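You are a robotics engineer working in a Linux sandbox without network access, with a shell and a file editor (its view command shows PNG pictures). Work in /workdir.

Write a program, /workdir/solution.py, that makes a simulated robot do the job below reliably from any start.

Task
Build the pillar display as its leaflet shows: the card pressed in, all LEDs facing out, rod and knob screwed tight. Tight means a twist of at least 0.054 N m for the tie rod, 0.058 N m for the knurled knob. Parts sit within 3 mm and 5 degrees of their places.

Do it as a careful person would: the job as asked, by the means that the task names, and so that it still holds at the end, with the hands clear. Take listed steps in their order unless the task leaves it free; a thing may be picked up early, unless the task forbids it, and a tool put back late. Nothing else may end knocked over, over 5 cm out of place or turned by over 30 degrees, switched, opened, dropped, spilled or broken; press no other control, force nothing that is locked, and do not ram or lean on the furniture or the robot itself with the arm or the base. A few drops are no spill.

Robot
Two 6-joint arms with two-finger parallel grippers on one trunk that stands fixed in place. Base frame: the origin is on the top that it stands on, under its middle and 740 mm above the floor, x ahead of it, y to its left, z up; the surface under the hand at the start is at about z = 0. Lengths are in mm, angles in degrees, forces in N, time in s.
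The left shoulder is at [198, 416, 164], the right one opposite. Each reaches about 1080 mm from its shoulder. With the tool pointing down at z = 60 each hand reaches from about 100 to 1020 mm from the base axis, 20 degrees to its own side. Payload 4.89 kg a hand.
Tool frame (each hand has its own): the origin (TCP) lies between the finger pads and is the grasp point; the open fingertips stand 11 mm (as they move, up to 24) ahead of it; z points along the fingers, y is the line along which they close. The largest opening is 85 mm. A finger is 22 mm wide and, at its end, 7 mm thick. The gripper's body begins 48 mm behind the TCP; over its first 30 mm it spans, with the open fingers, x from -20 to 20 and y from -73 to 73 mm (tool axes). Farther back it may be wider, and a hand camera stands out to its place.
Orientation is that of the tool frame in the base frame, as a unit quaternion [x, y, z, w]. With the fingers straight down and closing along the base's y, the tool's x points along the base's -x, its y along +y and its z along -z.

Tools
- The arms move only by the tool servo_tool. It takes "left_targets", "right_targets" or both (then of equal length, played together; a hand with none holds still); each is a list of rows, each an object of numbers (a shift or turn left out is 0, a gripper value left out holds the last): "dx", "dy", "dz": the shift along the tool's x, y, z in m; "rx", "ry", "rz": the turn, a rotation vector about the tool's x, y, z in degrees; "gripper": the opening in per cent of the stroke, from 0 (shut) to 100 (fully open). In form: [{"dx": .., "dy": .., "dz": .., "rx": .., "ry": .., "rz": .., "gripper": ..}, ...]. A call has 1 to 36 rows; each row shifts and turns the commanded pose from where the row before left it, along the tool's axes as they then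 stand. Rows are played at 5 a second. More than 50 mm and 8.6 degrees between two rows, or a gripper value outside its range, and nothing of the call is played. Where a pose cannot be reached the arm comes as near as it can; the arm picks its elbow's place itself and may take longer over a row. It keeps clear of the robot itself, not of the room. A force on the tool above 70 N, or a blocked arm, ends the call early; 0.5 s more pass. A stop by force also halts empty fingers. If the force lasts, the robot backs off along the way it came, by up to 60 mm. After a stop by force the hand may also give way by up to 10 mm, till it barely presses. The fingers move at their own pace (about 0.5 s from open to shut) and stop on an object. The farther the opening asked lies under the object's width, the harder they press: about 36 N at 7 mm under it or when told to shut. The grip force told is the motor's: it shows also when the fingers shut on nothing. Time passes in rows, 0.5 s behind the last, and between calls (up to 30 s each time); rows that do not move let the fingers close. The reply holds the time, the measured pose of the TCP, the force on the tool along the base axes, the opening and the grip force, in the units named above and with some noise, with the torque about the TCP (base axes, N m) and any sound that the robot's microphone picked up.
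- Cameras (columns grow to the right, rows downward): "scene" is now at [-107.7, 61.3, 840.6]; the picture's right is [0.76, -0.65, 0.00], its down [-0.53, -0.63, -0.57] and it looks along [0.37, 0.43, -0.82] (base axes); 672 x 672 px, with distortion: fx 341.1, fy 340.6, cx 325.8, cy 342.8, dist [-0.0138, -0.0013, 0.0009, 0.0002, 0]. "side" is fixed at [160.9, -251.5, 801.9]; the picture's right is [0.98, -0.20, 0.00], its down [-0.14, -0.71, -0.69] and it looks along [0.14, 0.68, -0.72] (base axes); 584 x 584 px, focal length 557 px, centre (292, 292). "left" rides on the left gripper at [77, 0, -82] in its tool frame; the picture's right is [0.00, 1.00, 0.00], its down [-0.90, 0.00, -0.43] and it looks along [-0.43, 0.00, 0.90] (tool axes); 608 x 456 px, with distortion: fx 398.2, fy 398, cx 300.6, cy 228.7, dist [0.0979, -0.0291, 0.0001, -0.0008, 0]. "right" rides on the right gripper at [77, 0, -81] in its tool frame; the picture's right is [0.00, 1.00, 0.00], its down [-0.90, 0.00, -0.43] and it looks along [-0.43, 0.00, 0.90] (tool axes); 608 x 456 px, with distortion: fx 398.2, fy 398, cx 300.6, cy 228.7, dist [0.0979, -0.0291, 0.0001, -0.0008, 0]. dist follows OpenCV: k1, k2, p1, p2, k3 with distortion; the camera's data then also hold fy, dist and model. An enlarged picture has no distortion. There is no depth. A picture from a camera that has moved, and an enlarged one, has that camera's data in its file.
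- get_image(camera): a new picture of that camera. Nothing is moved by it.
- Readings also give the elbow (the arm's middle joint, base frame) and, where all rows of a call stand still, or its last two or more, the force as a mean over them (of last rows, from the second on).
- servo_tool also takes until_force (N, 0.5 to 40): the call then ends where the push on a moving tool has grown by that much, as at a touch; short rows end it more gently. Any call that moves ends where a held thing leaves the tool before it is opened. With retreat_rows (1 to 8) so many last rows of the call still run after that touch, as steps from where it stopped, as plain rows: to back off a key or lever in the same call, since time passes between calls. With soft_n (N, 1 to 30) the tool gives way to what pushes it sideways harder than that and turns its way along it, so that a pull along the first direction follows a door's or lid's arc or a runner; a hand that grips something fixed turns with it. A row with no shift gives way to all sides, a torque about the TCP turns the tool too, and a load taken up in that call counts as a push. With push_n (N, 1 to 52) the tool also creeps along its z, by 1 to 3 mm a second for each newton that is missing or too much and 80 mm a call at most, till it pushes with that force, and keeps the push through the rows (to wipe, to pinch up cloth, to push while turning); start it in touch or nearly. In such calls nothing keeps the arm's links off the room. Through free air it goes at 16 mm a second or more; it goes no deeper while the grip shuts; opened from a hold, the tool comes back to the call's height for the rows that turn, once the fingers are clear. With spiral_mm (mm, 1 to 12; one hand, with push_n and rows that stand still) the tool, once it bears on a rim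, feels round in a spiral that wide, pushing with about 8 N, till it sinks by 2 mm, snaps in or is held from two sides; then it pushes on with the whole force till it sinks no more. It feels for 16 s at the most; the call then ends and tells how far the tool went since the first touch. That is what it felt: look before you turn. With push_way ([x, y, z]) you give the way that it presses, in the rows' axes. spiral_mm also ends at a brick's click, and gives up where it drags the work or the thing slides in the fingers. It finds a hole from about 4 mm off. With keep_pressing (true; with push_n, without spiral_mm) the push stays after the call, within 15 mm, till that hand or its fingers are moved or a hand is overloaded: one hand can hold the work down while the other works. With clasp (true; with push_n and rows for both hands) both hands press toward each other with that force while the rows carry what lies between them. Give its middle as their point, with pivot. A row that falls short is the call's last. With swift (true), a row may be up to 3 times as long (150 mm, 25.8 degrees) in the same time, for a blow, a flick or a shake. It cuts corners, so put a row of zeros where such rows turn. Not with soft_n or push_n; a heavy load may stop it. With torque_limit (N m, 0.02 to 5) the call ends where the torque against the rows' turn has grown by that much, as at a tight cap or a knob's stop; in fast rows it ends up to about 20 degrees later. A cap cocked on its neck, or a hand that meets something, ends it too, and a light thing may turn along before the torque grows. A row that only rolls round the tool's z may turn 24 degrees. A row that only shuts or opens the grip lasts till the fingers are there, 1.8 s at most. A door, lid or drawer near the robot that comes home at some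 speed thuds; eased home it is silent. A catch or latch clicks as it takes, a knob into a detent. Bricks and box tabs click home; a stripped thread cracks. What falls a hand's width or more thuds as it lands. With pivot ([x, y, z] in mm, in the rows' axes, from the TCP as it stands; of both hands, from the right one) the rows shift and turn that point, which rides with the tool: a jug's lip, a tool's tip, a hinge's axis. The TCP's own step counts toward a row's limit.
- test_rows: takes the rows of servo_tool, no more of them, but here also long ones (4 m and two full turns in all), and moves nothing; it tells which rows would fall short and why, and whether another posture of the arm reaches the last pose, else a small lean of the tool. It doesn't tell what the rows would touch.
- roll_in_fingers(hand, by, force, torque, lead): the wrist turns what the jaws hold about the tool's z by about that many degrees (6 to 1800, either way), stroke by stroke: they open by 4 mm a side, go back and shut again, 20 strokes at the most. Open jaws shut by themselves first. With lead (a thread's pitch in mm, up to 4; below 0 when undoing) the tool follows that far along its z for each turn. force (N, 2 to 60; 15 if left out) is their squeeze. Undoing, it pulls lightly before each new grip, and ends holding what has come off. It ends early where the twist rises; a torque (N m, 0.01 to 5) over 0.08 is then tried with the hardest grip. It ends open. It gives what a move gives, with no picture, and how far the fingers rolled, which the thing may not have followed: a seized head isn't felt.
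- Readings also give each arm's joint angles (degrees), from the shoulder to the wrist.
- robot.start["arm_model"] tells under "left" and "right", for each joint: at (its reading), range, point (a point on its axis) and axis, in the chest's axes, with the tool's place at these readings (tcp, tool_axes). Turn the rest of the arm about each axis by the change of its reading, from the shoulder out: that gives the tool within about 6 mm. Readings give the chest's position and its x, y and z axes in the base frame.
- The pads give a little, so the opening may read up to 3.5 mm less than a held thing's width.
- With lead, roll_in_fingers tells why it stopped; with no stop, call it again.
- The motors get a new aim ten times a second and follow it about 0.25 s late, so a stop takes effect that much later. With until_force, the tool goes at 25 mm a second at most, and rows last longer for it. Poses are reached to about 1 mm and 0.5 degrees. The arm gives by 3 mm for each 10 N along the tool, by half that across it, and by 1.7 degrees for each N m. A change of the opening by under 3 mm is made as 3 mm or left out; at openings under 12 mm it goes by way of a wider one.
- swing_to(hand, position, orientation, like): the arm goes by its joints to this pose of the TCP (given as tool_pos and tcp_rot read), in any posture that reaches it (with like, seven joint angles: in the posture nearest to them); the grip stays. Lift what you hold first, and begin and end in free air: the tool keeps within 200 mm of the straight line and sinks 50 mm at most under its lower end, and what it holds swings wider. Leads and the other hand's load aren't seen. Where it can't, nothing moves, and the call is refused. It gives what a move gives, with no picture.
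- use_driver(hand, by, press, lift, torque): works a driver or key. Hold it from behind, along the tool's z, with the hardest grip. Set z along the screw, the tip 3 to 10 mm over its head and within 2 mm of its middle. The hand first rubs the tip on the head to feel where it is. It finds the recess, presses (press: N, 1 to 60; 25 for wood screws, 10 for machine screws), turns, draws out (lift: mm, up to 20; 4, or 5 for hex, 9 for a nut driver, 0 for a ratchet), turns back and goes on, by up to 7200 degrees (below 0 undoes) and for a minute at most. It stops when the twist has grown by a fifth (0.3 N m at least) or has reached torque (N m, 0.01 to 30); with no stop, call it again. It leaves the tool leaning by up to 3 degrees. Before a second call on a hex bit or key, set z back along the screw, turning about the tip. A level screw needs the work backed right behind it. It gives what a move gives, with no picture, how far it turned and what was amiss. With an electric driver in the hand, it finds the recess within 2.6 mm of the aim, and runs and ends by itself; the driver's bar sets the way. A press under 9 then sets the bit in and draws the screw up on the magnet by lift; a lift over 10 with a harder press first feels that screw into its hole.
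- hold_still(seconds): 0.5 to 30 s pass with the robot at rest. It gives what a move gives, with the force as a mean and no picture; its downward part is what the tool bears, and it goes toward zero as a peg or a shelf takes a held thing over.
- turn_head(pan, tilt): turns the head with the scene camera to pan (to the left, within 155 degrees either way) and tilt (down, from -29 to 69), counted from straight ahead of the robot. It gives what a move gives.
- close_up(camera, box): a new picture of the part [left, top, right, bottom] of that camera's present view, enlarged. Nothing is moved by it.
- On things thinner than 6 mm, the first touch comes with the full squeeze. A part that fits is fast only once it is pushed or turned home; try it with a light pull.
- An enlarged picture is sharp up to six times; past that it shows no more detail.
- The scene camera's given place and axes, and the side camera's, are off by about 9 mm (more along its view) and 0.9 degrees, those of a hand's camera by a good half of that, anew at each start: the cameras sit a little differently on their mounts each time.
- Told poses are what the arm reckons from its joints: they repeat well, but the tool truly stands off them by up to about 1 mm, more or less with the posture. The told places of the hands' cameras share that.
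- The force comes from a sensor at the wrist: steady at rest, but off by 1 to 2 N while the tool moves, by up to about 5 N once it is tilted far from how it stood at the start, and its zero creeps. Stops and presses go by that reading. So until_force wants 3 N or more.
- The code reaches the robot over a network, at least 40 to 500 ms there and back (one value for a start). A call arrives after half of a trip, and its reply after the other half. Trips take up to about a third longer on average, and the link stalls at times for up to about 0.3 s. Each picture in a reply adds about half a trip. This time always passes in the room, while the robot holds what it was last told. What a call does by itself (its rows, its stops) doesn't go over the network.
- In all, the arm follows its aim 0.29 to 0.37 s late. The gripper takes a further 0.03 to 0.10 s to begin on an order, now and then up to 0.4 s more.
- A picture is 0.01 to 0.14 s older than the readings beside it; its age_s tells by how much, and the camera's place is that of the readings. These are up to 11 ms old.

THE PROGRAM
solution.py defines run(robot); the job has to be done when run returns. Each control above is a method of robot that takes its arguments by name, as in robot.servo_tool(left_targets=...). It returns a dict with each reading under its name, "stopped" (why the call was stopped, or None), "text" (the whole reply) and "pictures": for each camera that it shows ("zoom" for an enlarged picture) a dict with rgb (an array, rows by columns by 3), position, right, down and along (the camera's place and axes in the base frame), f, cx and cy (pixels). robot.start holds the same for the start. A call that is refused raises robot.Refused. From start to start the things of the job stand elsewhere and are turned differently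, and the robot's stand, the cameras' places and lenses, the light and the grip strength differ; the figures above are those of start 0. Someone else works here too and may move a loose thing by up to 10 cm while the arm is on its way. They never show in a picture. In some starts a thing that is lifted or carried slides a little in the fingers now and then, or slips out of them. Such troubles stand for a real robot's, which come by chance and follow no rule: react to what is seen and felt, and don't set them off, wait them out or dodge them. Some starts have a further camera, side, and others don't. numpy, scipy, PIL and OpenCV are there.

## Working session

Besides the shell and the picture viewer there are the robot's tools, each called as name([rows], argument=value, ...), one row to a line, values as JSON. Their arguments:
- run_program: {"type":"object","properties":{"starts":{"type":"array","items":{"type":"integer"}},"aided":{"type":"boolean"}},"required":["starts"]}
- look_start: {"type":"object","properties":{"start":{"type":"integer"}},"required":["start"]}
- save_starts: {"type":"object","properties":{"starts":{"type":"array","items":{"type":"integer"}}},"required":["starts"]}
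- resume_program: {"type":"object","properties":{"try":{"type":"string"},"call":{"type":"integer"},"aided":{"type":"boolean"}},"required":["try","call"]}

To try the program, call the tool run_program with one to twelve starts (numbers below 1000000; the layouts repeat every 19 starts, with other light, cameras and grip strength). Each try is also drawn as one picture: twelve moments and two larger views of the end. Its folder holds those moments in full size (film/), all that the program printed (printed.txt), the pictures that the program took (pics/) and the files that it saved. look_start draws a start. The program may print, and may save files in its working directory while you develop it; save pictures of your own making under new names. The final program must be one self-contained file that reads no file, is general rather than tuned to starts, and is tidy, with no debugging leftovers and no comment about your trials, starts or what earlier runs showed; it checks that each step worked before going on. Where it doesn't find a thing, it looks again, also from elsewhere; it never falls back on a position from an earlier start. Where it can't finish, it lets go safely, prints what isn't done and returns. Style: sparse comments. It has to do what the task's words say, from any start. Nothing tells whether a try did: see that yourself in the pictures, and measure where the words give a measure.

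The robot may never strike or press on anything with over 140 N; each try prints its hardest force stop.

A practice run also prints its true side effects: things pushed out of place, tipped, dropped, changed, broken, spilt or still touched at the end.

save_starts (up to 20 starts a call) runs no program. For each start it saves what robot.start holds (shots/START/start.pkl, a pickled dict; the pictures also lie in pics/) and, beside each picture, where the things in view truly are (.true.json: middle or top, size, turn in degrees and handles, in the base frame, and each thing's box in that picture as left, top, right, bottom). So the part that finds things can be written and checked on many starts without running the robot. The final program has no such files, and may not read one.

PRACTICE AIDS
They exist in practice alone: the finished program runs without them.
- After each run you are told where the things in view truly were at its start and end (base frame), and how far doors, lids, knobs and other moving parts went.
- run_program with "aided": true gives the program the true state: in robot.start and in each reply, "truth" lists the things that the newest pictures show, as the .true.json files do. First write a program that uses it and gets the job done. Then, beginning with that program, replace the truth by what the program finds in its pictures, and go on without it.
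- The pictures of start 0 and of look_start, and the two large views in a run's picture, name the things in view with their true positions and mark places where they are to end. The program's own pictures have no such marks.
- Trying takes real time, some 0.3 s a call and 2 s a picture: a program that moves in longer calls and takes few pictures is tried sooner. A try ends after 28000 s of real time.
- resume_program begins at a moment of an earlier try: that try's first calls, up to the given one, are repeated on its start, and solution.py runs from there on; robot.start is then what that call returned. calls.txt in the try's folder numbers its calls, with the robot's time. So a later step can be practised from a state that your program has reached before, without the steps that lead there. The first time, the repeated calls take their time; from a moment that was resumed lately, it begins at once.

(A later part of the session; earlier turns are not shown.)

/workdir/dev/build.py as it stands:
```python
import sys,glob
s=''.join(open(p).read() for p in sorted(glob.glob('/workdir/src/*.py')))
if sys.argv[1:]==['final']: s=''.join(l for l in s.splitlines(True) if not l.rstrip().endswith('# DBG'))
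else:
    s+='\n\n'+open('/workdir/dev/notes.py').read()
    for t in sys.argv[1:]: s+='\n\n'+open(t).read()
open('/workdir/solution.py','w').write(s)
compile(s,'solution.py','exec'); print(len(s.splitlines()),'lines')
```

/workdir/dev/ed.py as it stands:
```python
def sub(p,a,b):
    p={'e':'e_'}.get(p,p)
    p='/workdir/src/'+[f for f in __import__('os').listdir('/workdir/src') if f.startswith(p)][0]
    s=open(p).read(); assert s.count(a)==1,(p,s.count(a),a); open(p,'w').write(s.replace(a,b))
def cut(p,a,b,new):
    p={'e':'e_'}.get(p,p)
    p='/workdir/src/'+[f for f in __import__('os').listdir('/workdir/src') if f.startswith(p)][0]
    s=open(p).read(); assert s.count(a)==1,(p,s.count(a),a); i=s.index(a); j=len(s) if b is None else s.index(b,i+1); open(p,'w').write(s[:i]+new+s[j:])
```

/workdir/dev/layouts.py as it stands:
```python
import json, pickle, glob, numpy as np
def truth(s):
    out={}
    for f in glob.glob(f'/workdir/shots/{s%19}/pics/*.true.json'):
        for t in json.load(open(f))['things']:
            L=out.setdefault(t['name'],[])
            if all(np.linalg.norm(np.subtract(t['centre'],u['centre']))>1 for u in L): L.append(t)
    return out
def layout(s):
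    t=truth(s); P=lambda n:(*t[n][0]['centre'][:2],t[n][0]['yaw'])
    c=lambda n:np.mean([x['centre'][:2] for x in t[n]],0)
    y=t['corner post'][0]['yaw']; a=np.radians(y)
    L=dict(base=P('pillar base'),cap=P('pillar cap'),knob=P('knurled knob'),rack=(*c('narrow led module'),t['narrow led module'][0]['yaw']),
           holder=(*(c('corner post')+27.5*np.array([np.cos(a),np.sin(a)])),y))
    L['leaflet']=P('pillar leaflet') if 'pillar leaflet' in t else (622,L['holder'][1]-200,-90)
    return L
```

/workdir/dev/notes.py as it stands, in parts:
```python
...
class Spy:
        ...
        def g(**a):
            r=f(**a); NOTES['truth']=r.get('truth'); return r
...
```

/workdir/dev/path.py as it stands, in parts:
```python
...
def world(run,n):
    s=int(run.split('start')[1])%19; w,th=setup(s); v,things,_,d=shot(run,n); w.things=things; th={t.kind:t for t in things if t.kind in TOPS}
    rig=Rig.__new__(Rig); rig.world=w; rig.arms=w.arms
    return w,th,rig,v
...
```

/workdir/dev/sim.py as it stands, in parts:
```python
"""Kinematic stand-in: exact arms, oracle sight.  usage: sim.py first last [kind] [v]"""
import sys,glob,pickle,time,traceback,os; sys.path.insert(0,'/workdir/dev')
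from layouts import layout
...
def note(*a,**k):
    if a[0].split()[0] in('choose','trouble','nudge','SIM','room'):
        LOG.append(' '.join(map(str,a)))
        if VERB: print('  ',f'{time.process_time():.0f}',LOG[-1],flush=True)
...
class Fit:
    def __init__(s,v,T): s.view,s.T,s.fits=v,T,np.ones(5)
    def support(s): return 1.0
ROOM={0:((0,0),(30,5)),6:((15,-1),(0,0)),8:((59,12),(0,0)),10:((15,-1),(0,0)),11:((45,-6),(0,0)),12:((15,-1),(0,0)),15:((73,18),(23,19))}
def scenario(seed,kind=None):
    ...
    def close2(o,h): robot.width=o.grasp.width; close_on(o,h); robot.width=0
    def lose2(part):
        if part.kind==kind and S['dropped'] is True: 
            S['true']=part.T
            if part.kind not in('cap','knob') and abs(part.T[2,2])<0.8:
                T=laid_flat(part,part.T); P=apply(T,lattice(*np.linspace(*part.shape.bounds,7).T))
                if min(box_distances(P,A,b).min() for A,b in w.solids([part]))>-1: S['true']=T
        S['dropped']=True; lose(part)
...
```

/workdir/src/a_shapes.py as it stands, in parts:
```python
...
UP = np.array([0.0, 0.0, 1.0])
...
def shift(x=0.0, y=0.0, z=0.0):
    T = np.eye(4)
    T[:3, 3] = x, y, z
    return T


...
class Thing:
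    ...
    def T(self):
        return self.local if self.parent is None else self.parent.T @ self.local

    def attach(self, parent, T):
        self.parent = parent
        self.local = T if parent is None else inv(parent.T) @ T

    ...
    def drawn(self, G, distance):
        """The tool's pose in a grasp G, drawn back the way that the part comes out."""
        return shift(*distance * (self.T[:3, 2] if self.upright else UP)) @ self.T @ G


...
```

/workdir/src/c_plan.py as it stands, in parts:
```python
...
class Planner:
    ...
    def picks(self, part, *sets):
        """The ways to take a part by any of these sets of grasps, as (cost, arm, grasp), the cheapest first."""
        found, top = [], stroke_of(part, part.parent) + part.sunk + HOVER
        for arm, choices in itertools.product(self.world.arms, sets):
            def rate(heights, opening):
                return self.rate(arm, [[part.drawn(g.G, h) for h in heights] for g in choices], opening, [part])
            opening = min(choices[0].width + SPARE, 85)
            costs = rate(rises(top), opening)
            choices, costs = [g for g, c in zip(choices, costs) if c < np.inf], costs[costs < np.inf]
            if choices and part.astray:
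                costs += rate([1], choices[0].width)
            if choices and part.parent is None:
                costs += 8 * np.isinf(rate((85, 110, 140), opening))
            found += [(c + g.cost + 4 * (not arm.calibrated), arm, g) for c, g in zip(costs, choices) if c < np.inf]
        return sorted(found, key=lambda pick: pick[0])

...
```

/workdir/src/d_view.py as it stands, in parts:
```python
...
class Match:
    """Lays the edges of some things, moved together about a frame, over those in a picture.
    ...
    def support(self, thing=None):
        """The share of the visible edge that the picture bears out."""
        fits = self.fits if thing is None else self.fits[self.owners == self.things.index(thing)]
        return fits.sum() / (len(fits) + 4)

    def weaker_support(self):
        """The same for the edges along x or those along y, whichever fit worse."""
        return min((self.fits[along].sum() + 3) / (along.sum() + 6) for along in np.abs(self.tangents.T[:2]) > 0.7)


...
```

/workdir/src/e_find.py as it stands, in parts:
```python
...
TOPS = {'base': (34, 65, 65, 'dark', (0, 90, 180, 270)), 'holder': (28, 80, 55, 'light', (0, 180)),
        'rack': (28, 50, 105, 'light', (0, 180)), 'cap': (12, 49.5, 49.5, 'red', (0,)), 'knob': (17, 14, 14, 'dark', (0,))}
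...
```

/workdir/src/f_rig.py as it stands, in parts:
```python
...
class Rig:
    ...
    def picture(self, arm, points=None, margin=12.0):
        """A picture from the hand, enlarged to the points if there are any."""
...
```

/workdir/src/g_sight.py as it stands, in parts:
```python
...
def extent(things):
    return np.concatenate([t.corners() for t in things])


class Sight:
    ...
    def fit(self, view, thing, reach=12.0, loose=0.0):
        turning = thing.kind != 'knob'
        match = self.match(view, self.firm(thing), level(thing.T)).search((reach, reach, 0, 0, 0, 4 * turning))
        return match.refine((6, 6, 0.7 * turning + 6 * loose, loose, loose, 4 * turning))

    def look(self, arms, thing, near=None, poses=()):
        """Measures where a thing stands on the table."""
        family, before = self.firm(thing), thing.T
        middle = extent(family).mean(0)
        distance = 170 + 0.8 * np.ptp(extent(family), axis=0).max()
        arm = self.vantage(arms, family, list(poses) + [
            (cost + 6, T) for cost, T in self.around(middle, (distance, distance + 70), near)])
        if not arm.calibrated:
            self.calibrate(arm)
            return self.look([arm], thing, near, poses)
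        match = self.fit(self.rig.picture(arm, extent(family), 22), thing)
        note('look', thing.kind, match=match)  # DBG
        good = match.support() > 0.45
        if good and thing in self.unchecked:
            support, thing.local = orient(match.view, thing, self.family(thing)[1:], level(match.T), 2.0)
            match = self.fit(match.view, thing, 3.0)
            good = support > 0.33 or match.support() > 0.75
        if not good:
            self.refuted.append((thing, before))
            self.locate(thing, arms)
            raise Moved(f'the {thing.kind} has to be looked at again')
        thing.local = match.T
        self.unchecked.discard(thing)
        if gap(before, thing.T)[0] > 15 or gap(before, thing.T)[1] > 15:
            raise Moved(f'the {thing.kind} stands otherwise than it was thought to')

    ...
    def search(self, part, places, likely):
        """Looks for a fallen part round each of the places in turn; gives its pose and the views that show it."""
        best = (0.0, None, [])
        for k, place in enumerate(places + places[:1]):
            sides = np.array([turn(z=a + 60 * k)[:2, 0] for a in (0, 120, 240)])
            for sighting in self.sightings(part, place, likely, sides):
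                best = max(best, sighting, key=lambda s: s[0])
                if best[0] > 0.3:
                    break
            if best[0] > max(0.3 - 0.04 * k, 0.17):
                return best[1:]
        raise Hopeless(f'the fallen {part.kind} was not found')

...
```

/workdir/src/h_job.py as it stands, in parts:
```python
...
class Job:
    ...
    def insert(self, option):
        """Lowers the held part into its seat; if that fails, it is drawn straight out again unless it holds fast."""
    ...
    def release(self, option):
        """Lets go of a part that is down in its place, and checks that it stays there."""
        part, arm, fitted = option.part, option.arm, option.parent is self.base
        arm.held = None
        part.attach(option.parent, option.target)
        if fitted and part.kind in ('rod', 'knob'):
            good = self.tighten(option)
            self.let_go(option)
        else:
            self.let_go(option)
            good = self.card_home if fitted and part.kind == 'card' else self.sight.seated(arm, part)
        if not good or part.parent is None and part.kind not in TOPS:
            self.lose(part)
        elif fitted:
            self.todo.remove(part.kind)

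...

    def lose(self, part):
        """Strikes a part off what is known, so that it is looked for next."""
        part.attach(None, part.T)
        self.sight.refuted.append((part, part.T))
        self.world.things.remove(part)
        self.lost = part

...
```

```bash
cd /workdir; export OMP_NUM_THREADS=1 OPENBLAS_NUM_THREADS=1; python3 - <<'E'
import sys; sys.path.insert(0,'/workdir/dev')
from ed import *
sub('g','''        match = self.fit(self.rig.picture(arm, extent(family), 22), thing)
        note('look', thing.kind, match=match)  # DBG
        good = match.support() > 0.45
''','''        match = self.fit(self.rig.picture(arm, extent(family), 26), thing)
        if match.support() < 0.75:
            match = max(match, self.fit(match.view, thing, 24.0), key=Match.support)
        note('look', thing.kind, f'{match.weaker_support():.2f}', match=match)  # DBG
        good = match.support() > 0.45 and match.weaker_support() > 0.33
''')
sub('g',"max(0.3 - 0.04 * k, 0.17)","max(0.26 - 0.03 * k, 0.17)")
sub('a','''        """The tool's pose in a grasp G, drawn back the way that the part comes out."""
        return shift(*distance * (self.T[:3, 2] if self.upright else UP)) @ self.T @ G
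''','''        """The tool's pose in a grasp G, drawn back along an upright part, or else upward along the pads."""
        y = (self.T @ G)[:3, 1]
        return shift(*distance * (self.T[:3, 2] if self.upright else (UP - y[2] * y) / (1 - y[2] ** 2))) @ self.T @ G
''')
sub('c','''        for arm, choices in itertools.product(self.world.arms, sets):
''','''        sets = [[g for g in choices if abs((part.T @ g.G)[2, 1]) < 0.7] for choices in sets]
        for arm, choices in itertools.product(self.world.arms, filter(None, sets)):
''')
sub('h','''        if not good or part.parent is None and part.kind not in TOPS:
            self.lose(part)
''','''        if not good or part.parent is None and part.kind not in TOPS:
            self.lose(part, doubt=not good)
''')
sub('h','''    def lose(self, part):
        """Strikes a part off what is known, so that it is looked for next."""
        part.attach(None, part.T)
        self.sight.refuted.append((part, part.T))
''','''    def lose(self, part, doubt=True):
        """Strikes a part off what is known, so that it is looked for next."""
        part.attach(None, part.T)
        self.sight.refuted += [(part, part.T)] * doubt
''')
E
cat src/f_rig.py; cat dev/inject.py
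```

```text
# ---------------------------------------------------------------- moving

class Dropped(Trouble):
    """The held part has left the fingers."""


class NoWay(Trouble):
    """No free path leads to a pose."""


def between(start, poses, step=44.0, angle=7.5):
    """Poses that lead from start straight through the given ones, in steps no longer than step or angle."""
    found = []
    for last, goal in zip([start, *poses], poses):
        distance, degrees = gap(last, goal)
        count = max(1, math.ceil(max(distance / step, degrees / angle) - 1e-6))
        found += [blend(last, goal, (k + 1) / count) for k in range(count)]
    return found


def rows_along(start, poses, step, angle):
    poses = between(start, poses, step, angle)
    steps = [untwist(inv(a) @ b) * (1e-3, 1e-3, 1e-3, 1, 1, 1) for a, b in zip([start] + poses, poses)]
    return [dict(zip(('dx', 'dy', 'dz', 'rx', 'ry', 'rz'), v.tolist())) for v in steps]


def curve(arm, configs, step=44.0, angle=7.5):
    """Poses along the configs, each about a row from the last."""
    poses = []
    for a, b in zip(configs, configs[1:]):
        fine = arm.pose(np.linspace(a, b, 9))
        need = np.array([gap(p, q) for p, q in zip(fine, fine[1:])]).max(0) * 8 / (step, angle)
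        poses += list(arm.pose(np.linspace(a, b, math.ceil(need.max()) + 1))[1:])
    return poses or [arm.pose(configs[-1])]


def leeway(poses, ends, rooms):
    """The room that the poses of a path should have; near its ends, which have these rooms, it may be tight."""
    points = np.array(poses)[:, :3, 3]
    return np.minimum(12, np.min([room - 1 + 0.08 * norm(points - T[:3, 3]) for T, room in zip(ends, rooms)], 0))


def thread_through(nodes, lengths, free):
    """The shortest chain of free legs from the first node to the second, or None; only promising legs are tried."""
    near = lengths <= np.sort(lengths)[:, :24][:, -1:]
    graph, tried = lengths * (near | near.T), {}
    while len(tried) < 400:
        before, chain = dijkstra(graph, indices=1, return_predecessors=True)[1], [0]
        while chain[-1] not in (1, -9999):
            chain.append(before[chain[-1]])
        if chain[-1] < 0:
            break
        for i, j in set(zip(chain, chain[1:])) - tried.keys():
            tried[i, j] = free(np.linspace(nodes[i], nodes[j], 3 + int(12 * lengths[i, j]))).all()
            graph[i, j] = graph[j, i] = graph[i, j] * tried[i, j]
        if all(tried[leg] for leg in zip(chain, chain[1:])):
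            return nodes[chain]


class Rig:
    """The robot: its calls, and paths that keep clear of what is known."""

    def __init__(self, robot):
        self.robot = robot
        self.robot = Spy(robot)  # DBG
        chest = robot.start['chest position']
        self.arms = [Arm(name, np.add(robot.start['arm_model'][name]['point'][0], chest)) for name in ('left', 'right')]
        self.world, self.sounds, self.dice = World(self.arms), '', np.random.default_rng(0)
        self.read(robot.start)
        for arm in self.arms:
            arm.aim = arm.T

    def read(self, reply):
        self.reply = reply
        self.sounds += str(reply.get('heard', ''))
        for arm in self.arms:
            arm.T = shift(*reply[arm.name + '_tool_pos'])
            arm.T[:3, :3] = Rotation.from_quat(reply[arm.name + '_tcp_rot']).as_matrix()
            arm.opening = float(reply[arm.name + '_gripper_width'])
        return reply

    def force(self, arm):
        return np.array(self.reply.get(arm.name + '_mean force', self.reply[arm.name + '_wrist_force']), float)

    def servo(self, arm, rows, **options):
        self.read(self.robot.servo_tool(**{arm.name + '_targets': rows}, **options))
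        trace(self, arm, rows, options)  # DBG
        return self.reply

    def move(self, arm, poses, step=48.0, angle=8.2, pressing=False, **options):
        """Moves through the poses. True if it got there, False if a touch that was asked for ended it."""
        poses = np.array(poses).reshape(-1, 4, 4)
        if self.in_the_way(arm, poses) and not self.world.other(arm).shut:
            self.park(self.world.other(arm), [arm.T, *poses[::-2]])
        rows = rows_along(arm.aim, poses, step, angle) + [{}, {}]
        for first in range(0, len(rows), 36):
            stopped = self.servo(arm, rows[first:first + 36], **options)['stopped']
            short = any('out of reach' in key for key in self.reply)
            if stopped or short:
                break
        distance, degrees = gap(poses[-1], arm.T)
        errs(arm, poses[-1], len(rows)) if not stopped else 0  # DBG
        close = distance < 2 and degrees < 1 and not stopped
        pressing = (pressing or norm(self.force(arm)) > 12) and not stopped and not short
        arm.aim = poses[-1] if pressing else blend(poses[-1], arm.T, 0.3 if close else 1)
        if arm.held is not None and (arm.opening < 0.8 or 'left the tool' in (stopped or '')):
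            raise Dropped(f'the {arm.held.kind} left the fingers')
        if short or not stopped and distance > 7 + 0.3 * norm(self.force(arm)):
            self.world.margin = min(self.world.margin + 3 * short, 6)
            stopped = 'it fell short'
        if stopped and 'as was asked' not in stopped:
            self.world.shunned[arm].append(poses[-1])
            raise Trouble(f'the {arm.name} arm did not get there: {stopped}')
        return not stopped

    def grip(self, arm, opening):
        arm.shut = opening == 0
        if arm.shut or abs(opening - arm.opening) > 2:
            self.servo(arm, [{'gripper': min(100.0, opening / 0.852)}])

    def load(self, arm, sag=SAG):
        return arm.held and part_balls(arm.held.shape, arm.held.local, sag)

    def clearest(self, arm, ways, ends, load):
        """The first way that has room to spare, else the one with most, or None; a way is a path and its fine steps."""
        best, most, tight = None, -np.inf, self.world.room(arm, ends, arm.opening, load=load)
        for path, fine in ways:
            room, need = self.world.room(arm, fine, arm.opening, load=load), leeway(fine, ends, tight)
            if (room >= need).all():
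                return path
            if (room >= np.minimum(need, 0)).all() and (room - need).min() > most:
                best, most = path, (room - need).min()
        return best

    def way_up(self, arm, T, sag=SAG):
        """Two poses that lead from T into the open: a step aside from under the robot's joints, and a rise."""
        offsets = [np.zeros(2)] + [d * turn(z=a)[:2, 0] for d in (12, 25, 45, 75) for a in range(0, 360, 45)]
        rise = np.arange(0, max(OVERHEAD + 70 - T[2, 3], 1), 12)
        ways = (([shift(*o) @ T, shift(*o, rise[-1]) @ T],
                 [shift(*f * o) @ T for f in np.arange(0, 1, 0.125)] + [shift(*o, h) @ T for h in rise]) for o in offsets)
        return self.clearest(arm, ways, [T], self.load(arm, sag))

    def arcs(self, arm, first, last):
        """Ways between two poses; a long one leads over the top of everything."""
        start, end, heights = arm.config(first), arm.config(last), [None, 0, 490, 580, 650, 720]
        if norm(last[:2, 3] - first[:2, 3]) > 120:
            balls = arm.carried(np.array([first, last]), self.load(arm) if arm.held else hand_balls(arm.opening))
            over = max(np.array([start[2], end[2]]) + OVERHEAD - (balls[..., 2] - balls[..., 3]).min(1))
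            heights = [min(over, 720), min(over + 70, 720)] + heights
        for height in heights:
            tops = [np.r_[c[:2], max(height, start[2], end[2]), c[3:]] for c in (start, end) if height is not None]
            for top in tops:
                rise = min(top[2] + arm.WRIST * math.sin(top[3]) - arm.SHOULDER, 720)
                top[1] = min(top[1], arm.WRIST * math.cos(top[3]) + math.sqrt(740 ** 2 - rise ** 2))
            yield curve(arm, [start, *tops, end]), curve(arm, [start, *tops, end], 14, 5)

    def route(self, arm, goal):
        """A free path to the goal, or None."""
        ends, load = [arm.aim, goal], self.load(arm)
        if self.world.room(arm, goal, arm.opening, load=load)[0] < -0.5:
            return None
        path = self.clearest(arm, self.arcs(arm, *ends), ends, load)
        if path is None and min(T[2, 3] for T in ends) < OVERHEAD + 50:
            out, back = (self.way_up(arm, T) for T in ends)
            tops = out and back and [out[-1], back[-1]]
            path = tops and self.clearest(arm, self.arcs(arm, *tops), tops, load)
            path = path and between(arm.aim, out) + path + between(back[1], [back[0], goal])
        return path

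    def roam(self, arm, goal, shy=False):
        """A path by way of random configs, or None; if shy, it keeps clear of the other arm, too."""
        ends, load, other = np.array([arm.aim, goal]), self.load(arm), self.world.other(arm)
        tight, bulk = self.world.room(arm, ends, arm.opening, load=load), other.bulk(other.T[None])[0]
        apart = min(26, ball_gaps(arm.bulk(ends[:1]), bulk)[0] - 0.5)

        def free(configs):
            poses = arm.pose(configs)
            good = self.world.room(arm, poses, arm.opening, load=load) >= np.minimum(leeway(poses, ends, tight), 3)
            return good & (ball_gaps(arm.bulk(poses), bulk) >= apart) if shy else good
        scale, (first, last) = np.array([0.22, 100, 100, 0.3, 0.3, 0.7]), arm.config(ends)
        if tight[1] < -0.5 or not free(last[None])[0]:
            return None
        lifts = np.outer((0, 25, 50, 90, 150, 250), np.eye(6)[2])
        centres = np.concatenate([first + lifts, last + lifts, np.linspace(first, last, 6) + lifts[-1]])
        nodes = centres + self.dice.normal(size=(60, *centres.shape)) * scale * np.geomspace(0.05, 1.5, 60)[:, None, None]
        nodes = np.concatenate([centres[1:6], centres[7:], *nodes])
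        nodes = nodes[(np.abs(nodes[:, [0, 3, 5]]) < (3, 1.3, 3)).all(1) & (nodes[:, 1] > 0)]
        nodes = np.concatenate([[first, last], nodes[free(nodes)]])
        chain = thread_through(nodes, norm((nodes[:, None] - nodes) / scale), free)
        return None if chain is None else curve(arm, chain)

    def arm_gap(self, arm, poses, others):
        """For each pose of the other arm, its least distance from this arm at any of the poses."""
        return ball_gaps(self.world.other(arm).bulk(np.array(others)), arm.bulk(np.array(poses)).reshape(-1, 4))

    def in_the_way(self, arm, path):
        """Whether the other arm stands too near a path of this one."""
        other = [self.world.other(arm).T]
        return self.arm_gap(arm, path, other)[0] < min(25, self.arm_gap(arm, [arm.T], other)[0] - 1)

    def stances(self, arm, poses):
        """Poses high up at which an arm is away from poses of the other one, the best first."""
        heading, (low, high) = arm.config(arm.T)[0], self.world.swing(arm)
        stances = [(r, z, 0) for r in (300, 420, 540, 660) for z in (640, 760)] + [(260, 860, -1), (420, 860, -1)]
        spots = np.array([(h, *stance, 0, 0) for stance in stances
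                          for h in np.clip(np.r_[heading, np.radians(np.arange(-120, 121, 10))], low, high)])
        spots = np.unique(spots, axis=0)
        parked = arm.pose(spots)
        apart = np.array([self.arm_gap(arm, [T], poses).min() for T in parked])
        cost = np.maximum(150 - apart, 0) + 25 * np.abs(spots[:, 0] - heading) + np.abs(spots[:, 1] - 420) / 20
        cost += np.maximum(-parked[:, 0, 3], 0) / 4
        cost[(self.world.room(arm, parked, arm.opening, load=self.load(arm)) < 5)
             | (apart < min(30, self.arm_gap(arm, [arm.T], poses).min() + 5))] = np.inf
        return [parked[k] for k in np.argsort(cost)[:16] if cost[k] < np.inf]

    def park(self, arm, poses, in_turn=False):
        """Takes an arm away from poses of the other one; in turn, the other may first have to make way."""
        best, stances = None, self.stances(arm, poses)
        for path in filter(None, itertools.chain((self.route(arm, T) for T in stances),
                                                 (self.roam(arm, T, True) for T in stances[::8]))):
            if not self.in_the_way(arm, path):
                return self.move(arm, path)
            best = best or path
        if best and in_turn and self.park(self.world.other(arm), [arm.T] + best[::-2]):
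            return self.park(arm, poses[1:])

    def clear_path(self, arm, goal, effort):
        """A free path, or None. With some effort the arms make way for each other, with more they roam."""
        for attempt in range(3):
            path = self.route(arm, goal) or effort > 1 and self.roam(arm, goal)
            if not path or not self.in_the_way(arm, path):
                return path
            if not (effort and attempt < 2 and self.park(self.world.other(arm), [arm.T] + path[::-2], True)):
                return effort > 1 and self.roam(arm, goal, True)

    def travel(self, arm, goal, effort=2):
        """Goes to the goal by a free path, and backs off if it meets something there."""
        path = self.clear_path(arm, goal, effort)
        if path:
            steps = list(zip([arm.aim] + path, path))[-2:] if goal[2, 3] < 300 else []
            back = ([arm.aim] + path)[:-6:-1]
            self.move(arm, path[:len(path) - len(steps)] + [blend(a, b, f) for a, b in steps for f in (0.34, 0.67, 1)])
            if norm(self.force(arm)) < 12:
                return
            self.move(arm, back, 25)
        self.world.shunned[arm].append(goal)
        raise NoWay(f'the {arm.name} arm has no free path')

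    def feel(self, arm, goal, force=6.0, step=4.0, slack=0.0):
        """Goes toward the goal; True if it meets something twice at one place, or once within slack of the goal."""
        last = None
        for _ in range(5):
            if self.move(arm, goal, step, until_force=force):
                return False
            if gap(goal, arm.T)[0] < slack or last is not None and gap(last, arm.T)[0] < 1:
                break
            last = arm.T
        return True

    def view(self, arm, tool, rgb=np.zeros((456, 608, 3), np.uint8), f=HAND_FOCAL, centre=HAND_CENTRE):
        """The view from the hand at a tool pose; without a picture it tells what could be seen from there."""
        other = self.world.other(arm)
        screens = [(tool, finger_boxes(arm.opening) + [[-2], [2]])]
        if arm.held is not None:
            screens.append((tool @ arm.held.local, arm.held.shape.screens))
        balls = [arm.links(tool[None])[1][0, :19], other.links(other.T[None])[1][0], arm.column, other.column]
        return View(rgb, f, centre, tool @ MOUNT, arm, screens, np.concatenate(balls))

    def enlarged(self, camera, edges):
        picture = self.robot.close_up(camera=camera, box=edges)['pictures']['zoom']
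        T = shift(*picture['position'])
        T[:3, :3] = Rotation.from_matrix(np.transpose([picture[k] for k in ('right', 'down', 'along')])).as_matrix()
        return picture['rgb'], picture['f'], (picture['cx'], picture['cy']), T

    def picture(self, arm, points=None, margin=12.0):
        """A picture from the hand, enlarged to the points if there are any."""
        low, size = np.zeros(2), HAND_SIZE
        if points is not None:
            uv = np.clip(self.view(arm, arm.T).project(points), 0, HAND_SIZE)
            size = HAND_SIZE * np.clip(((np.ptp(uv, axis=0) + 2 * margin) / HAND_SIZE).max(), 0.2, 1)
            low = np.clip((uv.min(0) + uv.max(0) - size) / 2, 0, HAND_SIZE - size)
        rgb, f, centre, camera = self.enlarged(arm.name, np.r_[low, np.minimum(low + size, HAND_SIZE)].round().tolist())
        tool = camera @ inv(MOUNT)
        tool[:3, 3] = arm.T[:3, 3]
        return self.view(arm, tool, rgb, f, centre)

    def head_pictures(self, pan, centres):
        """The whole view from the head, and enlarged pictures of the table round the centres."""
        self.read(self.robot.turn_head(pan=pan, tilt=62))
        size = np.array(self.robot.start['pictures']['scene']['rgb'].shape[1::-1])
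        views = [View(*self.enlarged('scene', [0, 0, *size.tolist()]))]
        for x, y in centres:
            uv = views[0].project(lattice((x - 220, x + 220), (y - 220, y + 220), (0,))) / views[0].rgb.shape[1::-1]
            edges = np.clip([uv.min(0), uv.max(0)], 0, 1) * size
            views.append(View(*self.enlarged('scene', edges.ravel().round().tolist())))
        return views
import copy,traceback
PLAN=dict(drop=0.2,slide=0.0,kinds=dict(card=2.5,rod=2.5,cap=2,knob=4),mover=0.15)
def run(robot):
    job=Job(robot); start_notes(job); rig=job.rig
    rng=np.random.default_rng(int(abs(robot.start['right_tool_pos'][1])*10+robot.start['pictures']['scene']['rgb'].sum()%1000))
    S=dict(mode=None,done=set(),stage='')
    take,move,aim,insert=job.take,rig.move,job.aim,job.insert
    def drop(arm):
        S['mode']=None; note('INJECT drop',arm.held.kind,np.round(arm.T[:3,3]))
        rig.servo(arm,[{'gripper':min((arm.opening+4)/0.852,100)},{},{},{},{},{}]); rig.servo(arm,[{'gripper':0}])
        raise Dropped('injected')
    def take2(o):
        part,arm,kind=o.part,o.arm,o.part.kind; S['stage']='take'; S['mode']=None
        fresh=id(part) not in S['done']; u=rng.random(); w0=(PLAN['kinds'] or {}).get(kind,1)
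        if fresh and u<PLAN['slide'] and kind not in('cap','knob'):
            G=o.grasp; s=rng.uniform(0.15,1)*{'card':15,'rod':42,'post':27,'module':24}[kind]
            aside=apply(G.G,(0,0,PAD))[0]; w=rng.uniform(-1,1)*s/12
            fake=copy.copy(G); fake.G=shift(z=s)@G.G@shift(z=PAD)@turn(y=w)@shift(z=-PAD)
            if kind=='module':
                P=apply(shift(z=s)@G.G,(0,0,PAD)); w=-math.copysign(rng.uniform(0.1,0.4)*s,aside); fake.G=shift(*P)@turn(y=-w)@shift(*-P)@shift(z=s)@G.G
            if kind=='rod' and s>26: fake.width=6
            o.grasp=fake
            try: r=take(o)
            finally: o.grasp=G
            S['done'].add(id(part)); part.local=part.local@fake.G@inv(G.G); note('INJECT slide',kind,f'{s:.0f} {w:.1f}'); return r
        r=take(o); S['done'].add(id(part))
        if fresh and rng.random()<PLAN['drop']*w0: S['mode']=rng.choice(['travel'])
        if S['mode']=='lift' : move(arm,shift(*rng.uniform(-4,4,2),rng.uniform(-15,5))@arm.aim); drop(arm)
        return r
    def move2(arm,poses,*a,**k):
        P=np.array(poses).reshape(-1,4,4)
        if S['mode']=='travel' and arm.held and len(P)>4 and norm(P[-1,:2,3]-arm.T[:2,3])>60:
            move(arm,P[:rng.integers(len(P)//4+1,len(P)*3//4+1)],*a,**k); drop(arm)
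        return move(arm,poses,*a,**k)
    def insert2(o):
        if S['mode']: drop(o.arm)
        return insert(o)
    look=job.sight.look
    def look2(arms,thing,*a,**k):
        if thing not in job.sight.unchecked and (thing.kind,) not in S['done'] and rng.random()<PLAN['mover']:
            S['done'].add((thing.kind,)); d=rng.uniform(25,100)*turn(z=rng.uniform(0,360))[:2,0]; w=rng.uniform(-25,25)
            thing.local=shift(*d)@thing.local@turn(z=w); note('INJECT mover',thing.kind,d.round(),round(w))
        return look(arms,thing,*a,**k)
    job.sight.look=look2
    step=job.step
    def step2():
        if rig.reply['time_s']>3800: raise Hopeless('out of time')
        step()
    job.step=step2
    job.take,rig.move,job.insert=take2,move2,insert2
    try: job.build(); print('built')
    except Trouble as t: print('Stopped',t,job.todo); note('STOP',t)
    except Exception: print(traceback.format_exc()[-900:]); note('CRASH')
    job.withdraw()
    import resource; print('MB',resource.getrusage(resource.RUSAGE_SELF).ru_maxrss//1024,'cpu',round(time.process_time()))
```

```bash
cd /workdir; export OMP_NUM_THREADS=1 OPENBLAS_NUM_THREADS=1; sed -i 's/    def support(s): return 1.0/    def support(s): return 1.0\n    weaker_support=support/' dev/sim.py; (timeout 420 python3 dev/sim.py 140 152 > /tmp/s1.txt 2>&1 &); timeout 420 python3 dev/sim.py 152 164 > /tmp/s2.txt 2>&1; cat /tmp/s1.txt /tmp/s2.txt | cut -c1-200; sed -i 's/^PLAN=.*/PLAN=dict(drop=0.1,slide=0.15,kinds=dict(card=2,rod=2,cap=3,knob=4),mover=0.15)/' dev/inject.py; python3 dev/build.py dev/inject.py
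```

```text
140 L11 k8 module flat [200. 443.] d6 FAIL the fallen module was not found 26s steps 1 {'the module could not be taken where it lay': 9}
141 L7 k8 module flat [292. -59.] d3 ok 7s steps 4 
142 L0 k0 card flat [354. 552.] d3 CRASH Traceback (most recent call last):
  File "/workdir/dev/sim.py", line 96, in play
    job.persist(job.step)
    ~~~~~~~~~~~^^^^^^^^^^
  File "src", line 2705, in persist
  File "src", line 2684, in step
  File "src", line 2606, in release
TypeError: scenario.<locals>.lose2() got an unexpected keyword argument 'doubt'
 10s steps 2 {'the card could not be taken where it lay': 1}
143 L17 k4 post flat [219. 368.] d16 CRASH Traceback (most recent call last):
  File "/workdir/dev/sim.py", line 96, in play
    job.persist(job.step)
    ~~~~~~~~~~~^^^^^^^^^^
  File "src", line 2705, in persist
  File "src", line 2684, in step
  File "src", line 2606, in release
TypeError: scenario.<locals>.lose2() got an unexpected keyword argument 'doubt'
 4s steps 2 
152 L13 k2 post flat [347.  82.] d4 ok 3s steps 3 
153 L13 k11 knob up [304. 194.] d26 ok 3s steps 2 
154 L5 k7 module flat [ 219. -207.] d1 CRASH Traceback (most recent call last):
  File "/workdir/dev/sim.py", line 96, in play
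    job.persist(job.step)
    ~~~~~~~~~~~^^^^^^^^^^
  File "src", line 2705, in persist
  File "src", line 2684, in step
  File "src", line 2606, in release
TypeError: scenario.<locals>.lose2() got an unexpected keyword argument 'doubt'
 3s steps 2 
155 L2 k3 post lean [279.  21.] d1 ok 3s steps 3 
156 L18 k1 rod lean [362. 672.] d1 CRASH Traceback (most recent call last):
  File "/workdir/dev/sim.py", line 96, in play
    job.persist(job.step)
    ~~~~~~~~~~~^^^^^^^^^^
  File "src", line 2705, in persist
  File "src", line 2684, in step
  File "src", line 2606, in release
TypeError: scenario.<locals>.lose2() got an unexpected keyword argument 'doubt'
 8s steps 2 {'the rod could not be taken where it lay': 1}
157 L0 k3 post flat [436. 506.] d24 ok 2s steps 3 
158 L7 k11 knob up [ 102. -121.] d117 ok 3s steps 2 
159 L16 k9 module flat [ 291. -359.] d7 CRASH Traceback (most recent call last):
  File "/workdir/dev/sim.py", line 96, in play
    job.persist(job.step)
    ~~~~~~~~~~~^^^^^^^^^^
  File "src", line 2705, in persist
  File "src", line 2684, in step
  File "src", line 2606, in release
TypeError: scenario.<locals>.lose2() got an unexpected keyword argument 'doubt'
 6s steps 2 
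160 L1 k6 module flat [ 199. -127.] d3 ok 5s steps 4 
161 L18 k5 post flat [321. 551.] d11 ok 3s steps 3 
162 L10 k0 card lean [436. 428.] d1 ok 3s steps 3 
163 L8 k9 module lean [449. 498.] d2 ok 5s steps 4 
2854 lines
```

```bash
cd /workdir; sed -i 's/def lose2(part):/def lose2(part,**k):/; s/S\[.dropped.\]=True; lose(part)/S["dropped"]=True; lose(part,**k)/' dev/sim.py; pkill -f sim.py; grep -n "lose2" dev/sim.py | head -3
```

```text
59:    def close2(o,h): robot.width=o.grasp.width; close_on(o,h); robot.width=0
60:    def lose2(part,**k):
88:    job.close_on,job.lose,job.feel_in,rig.move,rig.feel=close2,lose2,feel_in,move2,feel2
```

run_program(starts=[58,68,71,78,79], aided=true)

```text
start 58: the program ran to its end; ended at 1424 s after 480 calls; force stops 0; side effects: none; picture: runs/045_start58/film.png
truly, at the start (base frame, mm): pillar base middle [257.0, -7.0, 21.0], turned -76.0 degrees; corner post middle [175.0, 256.0, 75.0], turned -71.0 degrees; corner post middle [194.0, 205.0, 75.0], turned -71.0 degrees; corner post middle [236.0, 278.0, 75.0], turned -71.0 degrees; corner post middle [254.0, 226.0, 75.0], turned -71.0 degrees; narrow led module middle [242.0, -229.0, 64.0], turned -88.0 degrees; narrow led module middle [296.0, -227.0, 64.0], turned -88.0 degrees; narrow led module middle [350.0, -225.0, 64.0], turned -88.0 degrees; narrow led module middle [404.0, -223.0, 64.0], turned -88.0 degrees; pillar cap middle [208.0, -375.0, 13.0], turned -81.0 degrees; player card middle [273.0, 174.0, 34.0], turned -71.0 degrees; tie rod middle [209.0, 154.0, 83.0], turned -71.0 degrees; knurled knob middle [120.0, -109.0, 9.0], turned 37.0 degrees; pillar leaflet middle [562.0, 93.0, 133.0], turned -87.0 degrees; carrying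 handle middle [421.0, -570.0, 26.0], turned -90.0 degrees; side lock middle [359.0, -538.0, 16.0], turned -90.0 degrees
truly, at the end (base frame, mm): pillar base middle [257.0, -8.0, 21.0], turned -76.0 degrees; corner post middle [303.0, -35.0, 85.0], turned -166.0 degrees; corner post middle [285.0, 38.0, 85.0], turned -166.0 degrees; corner post middle [230.0, -53.0, 85.0], turned -166.0 degrees; corner post middle [212.0, 20.0, 85.0], turned -75.0 degrees; narrow led module middle [267.0, -44.0, 94.0], turned 14.0 degrees; narrow led module middle [248.0, 29.0, 94.0], turned -167.0 degrees; narrow led module middle [221.0, -17.0, 94.0], turned -76.0 degrees; narrow led module middle [294.0, 2.0, 94.0], turned 104.0 degrees; pillar cap middle [258.0, -8.0, 161.0], turned -76.0 degrees; player card middle [274.0, -3.0, 65.0], turned -76.0 degrees; tie rod middle [257.0, -8.0, 105.0], turned -98.0 degrees; knurled knob middle [257.0, -8.0, 183.0], turned -24.0 degrees; post holder middle [224.0, 215.0, 14.0], turned -71.0 degrees; module holder middle [323.0, -226.0, 14.0], turned -88.0 degrees; pillar leaflet middle [562.0, 93.0, 133.0], turned -87.0 degrees
Trying again: the card has slid in the fingers.
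Trying again: the rod has slid in the fingers.
Trying again: the holder has to be looked at again.
Trying again: the rack has to be looked at again.
Trying again: injected.
Trying again: injected.
Trying again: the cap could not be taken where it lay.
built
MB 822 cpu 165

start 68: the program ran to its end; ended at 1080 s after 364 calls; force stops 0; side effects: none; picture: runs/045_start68/film.png
truly, at the start (base frame, mm): pillar base middle [299.0, 527.0, 21.0], turned 90.0 degrees; corner post middle [291.0, 751.0, 75.0], turned -93.0 degrees; corner post middle [288.0, 696.0, 75.0], turned -93.0 degrees; corner post middle [355.0, 748.0, 75.0], turned -93.0 degrees; corner post middle [352.0, 693.0, 75.0], turned -93.0 degrees; narrow led module middle [232.0, 382.0, 64.0], turned -98.0 degrees; narrow led module middle [285.0, 374.0, 64.0], turned -98.0 degrees; narrow led module middle [339.0, 367.0, 64.0], turned -98.0 degrees; narrow led module middle [392.0, 359.0, 64.0], turned -98.0 degrees; pillar cap middle [97.0, 219.0, 13.0], turned -119.0 degrees; player card middle [349.0, 638.0, 34.0], turned -93.0 degrees; tie rod middle [282.0, 643.0, 83.0], turned -93.0 degrees; knurled knob middle [405.0, 491.0, 9.0], turned -46.0 degrees; pillar leaflet middle [575.0, 575.0, 133.0], turned -90.0 degrees; carrying handle middle [421.0, -20.0, 26.0], turned -90.0 degrees; side lock middle [359.0, 12.0, 16.0], turned -90.0 degrees
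truly, at the end (base frame, mm): pillar base middle [299.0, 527.0, 21.0], turned 90.0 degrees; corner post middle [336.0, 489.0, 85.0], turned 179.0 degrees; corner post middle [336.0, 565.0, 85.0], turned -90.0 degrees; corner post middle [261.0, 490.0, 85.0], turned 179.0 degrees; corner post middle [261.0, 565.0, 85.0], turned -90.0 degrees; narrow led module middle [337.0, 527.0, 94.0], turned 90.0 degrees; narrow led module middle [299.0, 565.0, 94.0], turned 180.0 degrees; narrow led module middle [299.0, 490.0, 94.0], turned 0.0 degrees; narrow led module middle [261.0, 528.0, 94.0], turned -90.0 degrees; pillar cap middle [299.0, 527.0, 161.0], turned 90.0 degrees; player card middle [282.0, 527.0, 65.0], turned 90.0 degrees; tie rod middle [299.0, 527.0, 105.0], turned -128.0 degrees; knurled knob middle [299.0, 527.0, 183.0], turned -72.0 degrees; module holder middle [311.0, 370.0, 14.0], turned -98.0 degrees; post holder middle [320.0, 695.0, 14.0], turned -93.0 degrees; pillar leaflet middle [575.0, 575.0, 133.0], turned -90.0 degrees
Trying again: the holder has to be looked at again.
Trying again: the base has to be looked at again.
built
MB 488 cpu 82

start 71: the program ran to its end; ended at 1852 s after 784 calls; force stops 1, the hardest at 366 N; side effects: pressed on the robot itself with the arm or base; picture: runs/045_start71/film.png
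truly, at the start (base frame, mm): pillar base middle [218.0, 65.0, 21.0], turned -93.0 degrees; corner post middle [197.0, 319.0, 75.0], turned -77.0 degrees; corner post middle [209.0, 266.0, 75.0], turned -77.0 degrees; corner post middle [259.0, 334.0, 75.0], turned -77.0 degrees; corner post middle [271.0, 280.0, 75.0], turned -77.0 degrees; narrow led module middle [132.0, -146.0, 64.0], turned -64.0 degrees; narrow led module middle [181.0, -122.0, 64.0], turned -64.0 degrees; narrow led module middle [229.0, -98.0, 64.0], turned -64.0 degrees; narrow led module middle [278.0, -74.0, 64.0], turned -64.0 degrees; pillar cap middle [174.0, -307.0, 13.0], turned 175.0 degrees; player card middle [284.0, 227.0, 34.0], turned -77.0 degrees; tie rod middle [218.0, 213.0, 83.0], turned -77.0 degrees; knurled knob middle [364.0, -294.0, 9.0], turned 134.0 degrees; pillar leaflet middle [475.0, 24.0, 133.0], turned -97.0 degrees; carrying handle middle [421.0, -470.0, 26.0], turned -90.0 degrees; side lock middle [359.0, -438.0, 16.0], turned -90.0 degrees
truly, at the end (base frame, mm): pillar base middle [222.0, 61.0, 21.0], turned -89.0 degrees; corner post middle [183.0, 97.0, 85.0], turned 91.0 degrees; corner post middle [259.0, 99.0, 85.0], turned 2.0 degrees; corner post middle [185.0, 22.0, 85.0], turned -178.0 degrees; corner post middle [260.0, 24.0, 85.0], turned -179.0 degrees; narrow led module middle [184.0, 60.0, 94.0], turned -88.0 degrees; narrow led module middle [222.0, 23.0, 94.0], turned 2.0 degrees; narrow led module middle [259.0, 62.0, 94.0], turned 91.0 degrees; narrow led module middle [221.0, 98.0, 94.0], turned -178.0 degrees; pillar cap middle [222.0, 60.0, 161.0], turned -178.0 degrees; player card middle [239.0, 61.0, 65.0], turned -89.0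 degrees; tie rod middle [222.0, 61.0, 105.0], turned -81.0 degrees; knurled knob middle [222.0, 61.0, 183.0], turned 91.0 degrees; module holder middle [206.0, -110.0, 14.0], turned -64.0 degrees; pillar leaflet middle [475.0, 24.0, 133.0], turned -97.0 degrees; post holder middle [241.0, 273.0, 14.0], turned -77.0 degrees
Trying again: the holder has to be looked at again.
Trying again: injected.
Trying again: injected.
Trying again: the left arm did not get there: it fell short.
Trying again: the base has to be looked at again.
Trying again: the rack has to be looked at again.
Trying again: the module does not go in.
Trying again: the module does not go in.
Trying again: the module does not go in.
Trying again: the module does not go in.
Trying again: the module does not go in.
built
MB 743 cpu 168

start 78: the program ran to its end; ended at 1831 s after 608 calls; force stops 2, the hardest at 70 N; side effects: none; picture: runs/045_start78/film.png
truly, at the start (base frame, mm): pillar base middle [356.0, -71.0, 21.0], turned 153.0 degrees; corner post middle [326.0, 226.0, 75.0], turned -102.0 degrees; corner post middle [315.0, 172.0, 75.0], turned -102.0 degrees; corner post middle [389.0, 212.0, 75.0], turned -102.0 degrees; corner post middle [378.0, 158.0, 75.0], turned -102.0 degrees; narrow led module middle [310.0, -230.0, 64.0], turned -99.0 degrees; narrow led module middle [363.0, -239.0, 64.0], turned -99.0 degrees; narrow led module middle [416.0, -248.0, 64.0], turned -99.0 degrees; narrow led module middle [470.0, -256.0, 64.0], turned -99.0 degrees; pillar cap middle [489.0, -412.0, 13.0], turned 26.0 degrees; player card middle [367.0, 105.0, 34.0], turned -102.0 degrees; tie rod middle [301.0, 120.0, 83.0], turned -102.0 degrees; knurled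 knob middle [169.0, -167.0, 9.0], turned -170.0 degrees; pillar leaflet middle [627.0, -54.0, 133.0], turned -90.0 degrees; carrying handle middle [471.0, -620.0, 26.0], turned -90.0 degrees; lock holder middle [435.0, -620.0, 7.0], turned -90.0 degrees
truly, at the end (base frame, mm): pillar base middle [356.0, -71.0, 21.0], turned 153.0 degrees; corner post middle [327.0, 225.0, 75.0], turned -102.0 degrees; corner post middle [315.0, 171.0, 75.0], turned -102.0 degrees; corner post middle [389.0, 212.0, 75.0], turned -102.0 degrees; corner post middle [378.0, 158.0, 75.0], turned -102.0 degrees; narrow led module middle [310.0, -230.0, 64.0], turned -99.0 degrees; narrow led module middle [363.0, -239.0, 64.0], turned -99.0 degrees; narrow led module middle [416.0, -248.0, 64.0], turned -99.0 degrees; narrow led module middle [470.0, -256.0, 64.0], turned -99.0 degrees; pillar cap middle [489.0, -412.0, 13.0], turned 26.0 degrees; player card middle [496.0, -138.0, 4.0], turned 178.0 degrees; tie rod middle [302.0, 121.0, 83.0], turned -102.0 degrees; knurled knob middle [169.0, -167.0, 9.0], turned -170.0 degrees; pillar leaflet middle [629.0, -53.0, 133.0], turned -89.0 degrees; module holder middle [390.0, -243.0, 14.0], turned -99.0 degrees
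Trying again: injected.
Trying again: the card could not be taken where it lay.
Trying again: the card could not be taken where it lay.
Trying again: the card could not be taken where it lay.
Trying again: the card could not be taken where it lay.
Trying again: the card could not be taken where it lay.
Trying again: the card could not be taken where it lay.
Trying again: the card could not be taken where it lay.
Trying again: the card could not be taken where it lay.
Trying again: the card could not be taken where it lay.
Trying again: the card could not be taken where it lay.
Trying again: the card could not be taken where it lay.
Trying again: the card could not be taken where it lay.
Trying again: the card could not be taken where it lay.
Trying again: the card could not be taken where it lay.
Trying again: the card could not be taken where it lay.
Trying again: the right arm did not get there: stopped in row 7 (right hand): the force on the tool passed its limit at 70 N (the readings are from after the stop); the commanded pose is now the measured one.
Trying again: the right arm did not get there: stopped in row 6 (right hand): the force on the tool passed its limit at 70 N (the readings are from after the stop); the commanded pose is now the measured one.
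Trying again: the card could not be taken where it lay.
Stopped the fallen card was not found ['card', 'rod', 'post', 'post', 'post', 'post', 'module', 'module', 'module', 'module', 'cap', 'knob']
MB 496 cpu 599

start 79: the program ran to its end; ended at 1556 s after 545 calls; force stops 0; side effects: none; picture: runs/045_start79/film.png
truly, at the start (base frame, mm): pillar base middle [235.0, 230.0, 21.0], turned 69.0 degrees; corner post middle [395.0, 384.0, 75.0], turned -92.0 degrees; corner post middle [393.0, 329.0, 75.0], turned -92.0 degrees; corner post middle [459.0, 382.0, 75.0], turned -92.0 degrees; corner post middle [457.0, 327.0, 75.0], turned -92.0 degrees; narrow led module middle [299.0, -5.0, 64.0], turned -84.0 degrees; narrow led module middle [353.0, 1.0, 64.0], turned -84.0 degrees; narrow led module middle [407.0, 7.0, 64.0], turned -84.0 degrees; narrow led module middle [461.0, 12.0, 64.0], turned -84.0 degrees; pillar cap middle [157.0, -116.0, 13.0], turned 13.0 degrees; player card middle [456.0, 272.0, 34.0], turned -92.0 degrees; tie rod middle [388.0, 276.0, 83.0], turned -92.0 degrees; knurled knob middle [361.0, -285.0, 9.0], turned 105.0 degrees; post holder middle [425.0, 328.0, 14.0], turned -92.0 degrees; pillar leaflet middle [611.0, 151.0, 133.0], turned -89.0 degrees; module holder middle [380.0, 4.0, 14.0], turned -84.0 degrees
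truly, at the end (base frame, mm): pillar base middle [235.0, 230.0, 21.0], turned 69.0 degrees; corner post middle [284.0, 252.0, 85.0], turned -111.0 degrees; corner post middle [257.0, 182.0, 85.0], turned -111.0 degrees; corner post middle [214.0, 279.0, 85.0], turned -111.0 degrees; corner post middle [187.0, 209.0, 85.0], turned -111.0 degrees; narrow led module middle [271.0, 216.0, 94.0], turned 68.0 degrees; narrow led module middle [222.0, 195.0, 94.0], turned -21.0 degrees; narrow led module middle [248.0, 266.0, 94.0], turned -22.0 degrees; narrow led module middle [200.0, 244.0, 94.0], turned -111.0 degrees; pillar cap middle [235.0, 230.0, 161.0], turned 69.0 degrees; player card middle [219.0, 237.0, 65.0], turned 69.0 degrees; tie rod middle [235.0, 230.0, 105.0], turned -59.0 degrees; knurled knob middle [235.0, 230.0, 183.0], turned 148.0 degrees; post holder middle [425.0, 328.0, 14.0], turned -92.0 degrees; module holder middle [381.0, 4.0, 14.0], turned -84.0 degrees; pillar leaflet middle [611.0, 151.0, 133.0], turned -89.0 degrees
Trying again: the holder has to be looked at again.
Trying again: injected.
Trying again: the module left the fingers.
Trying again: the module left the fingers.
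built
MB 631 cpu 173
```

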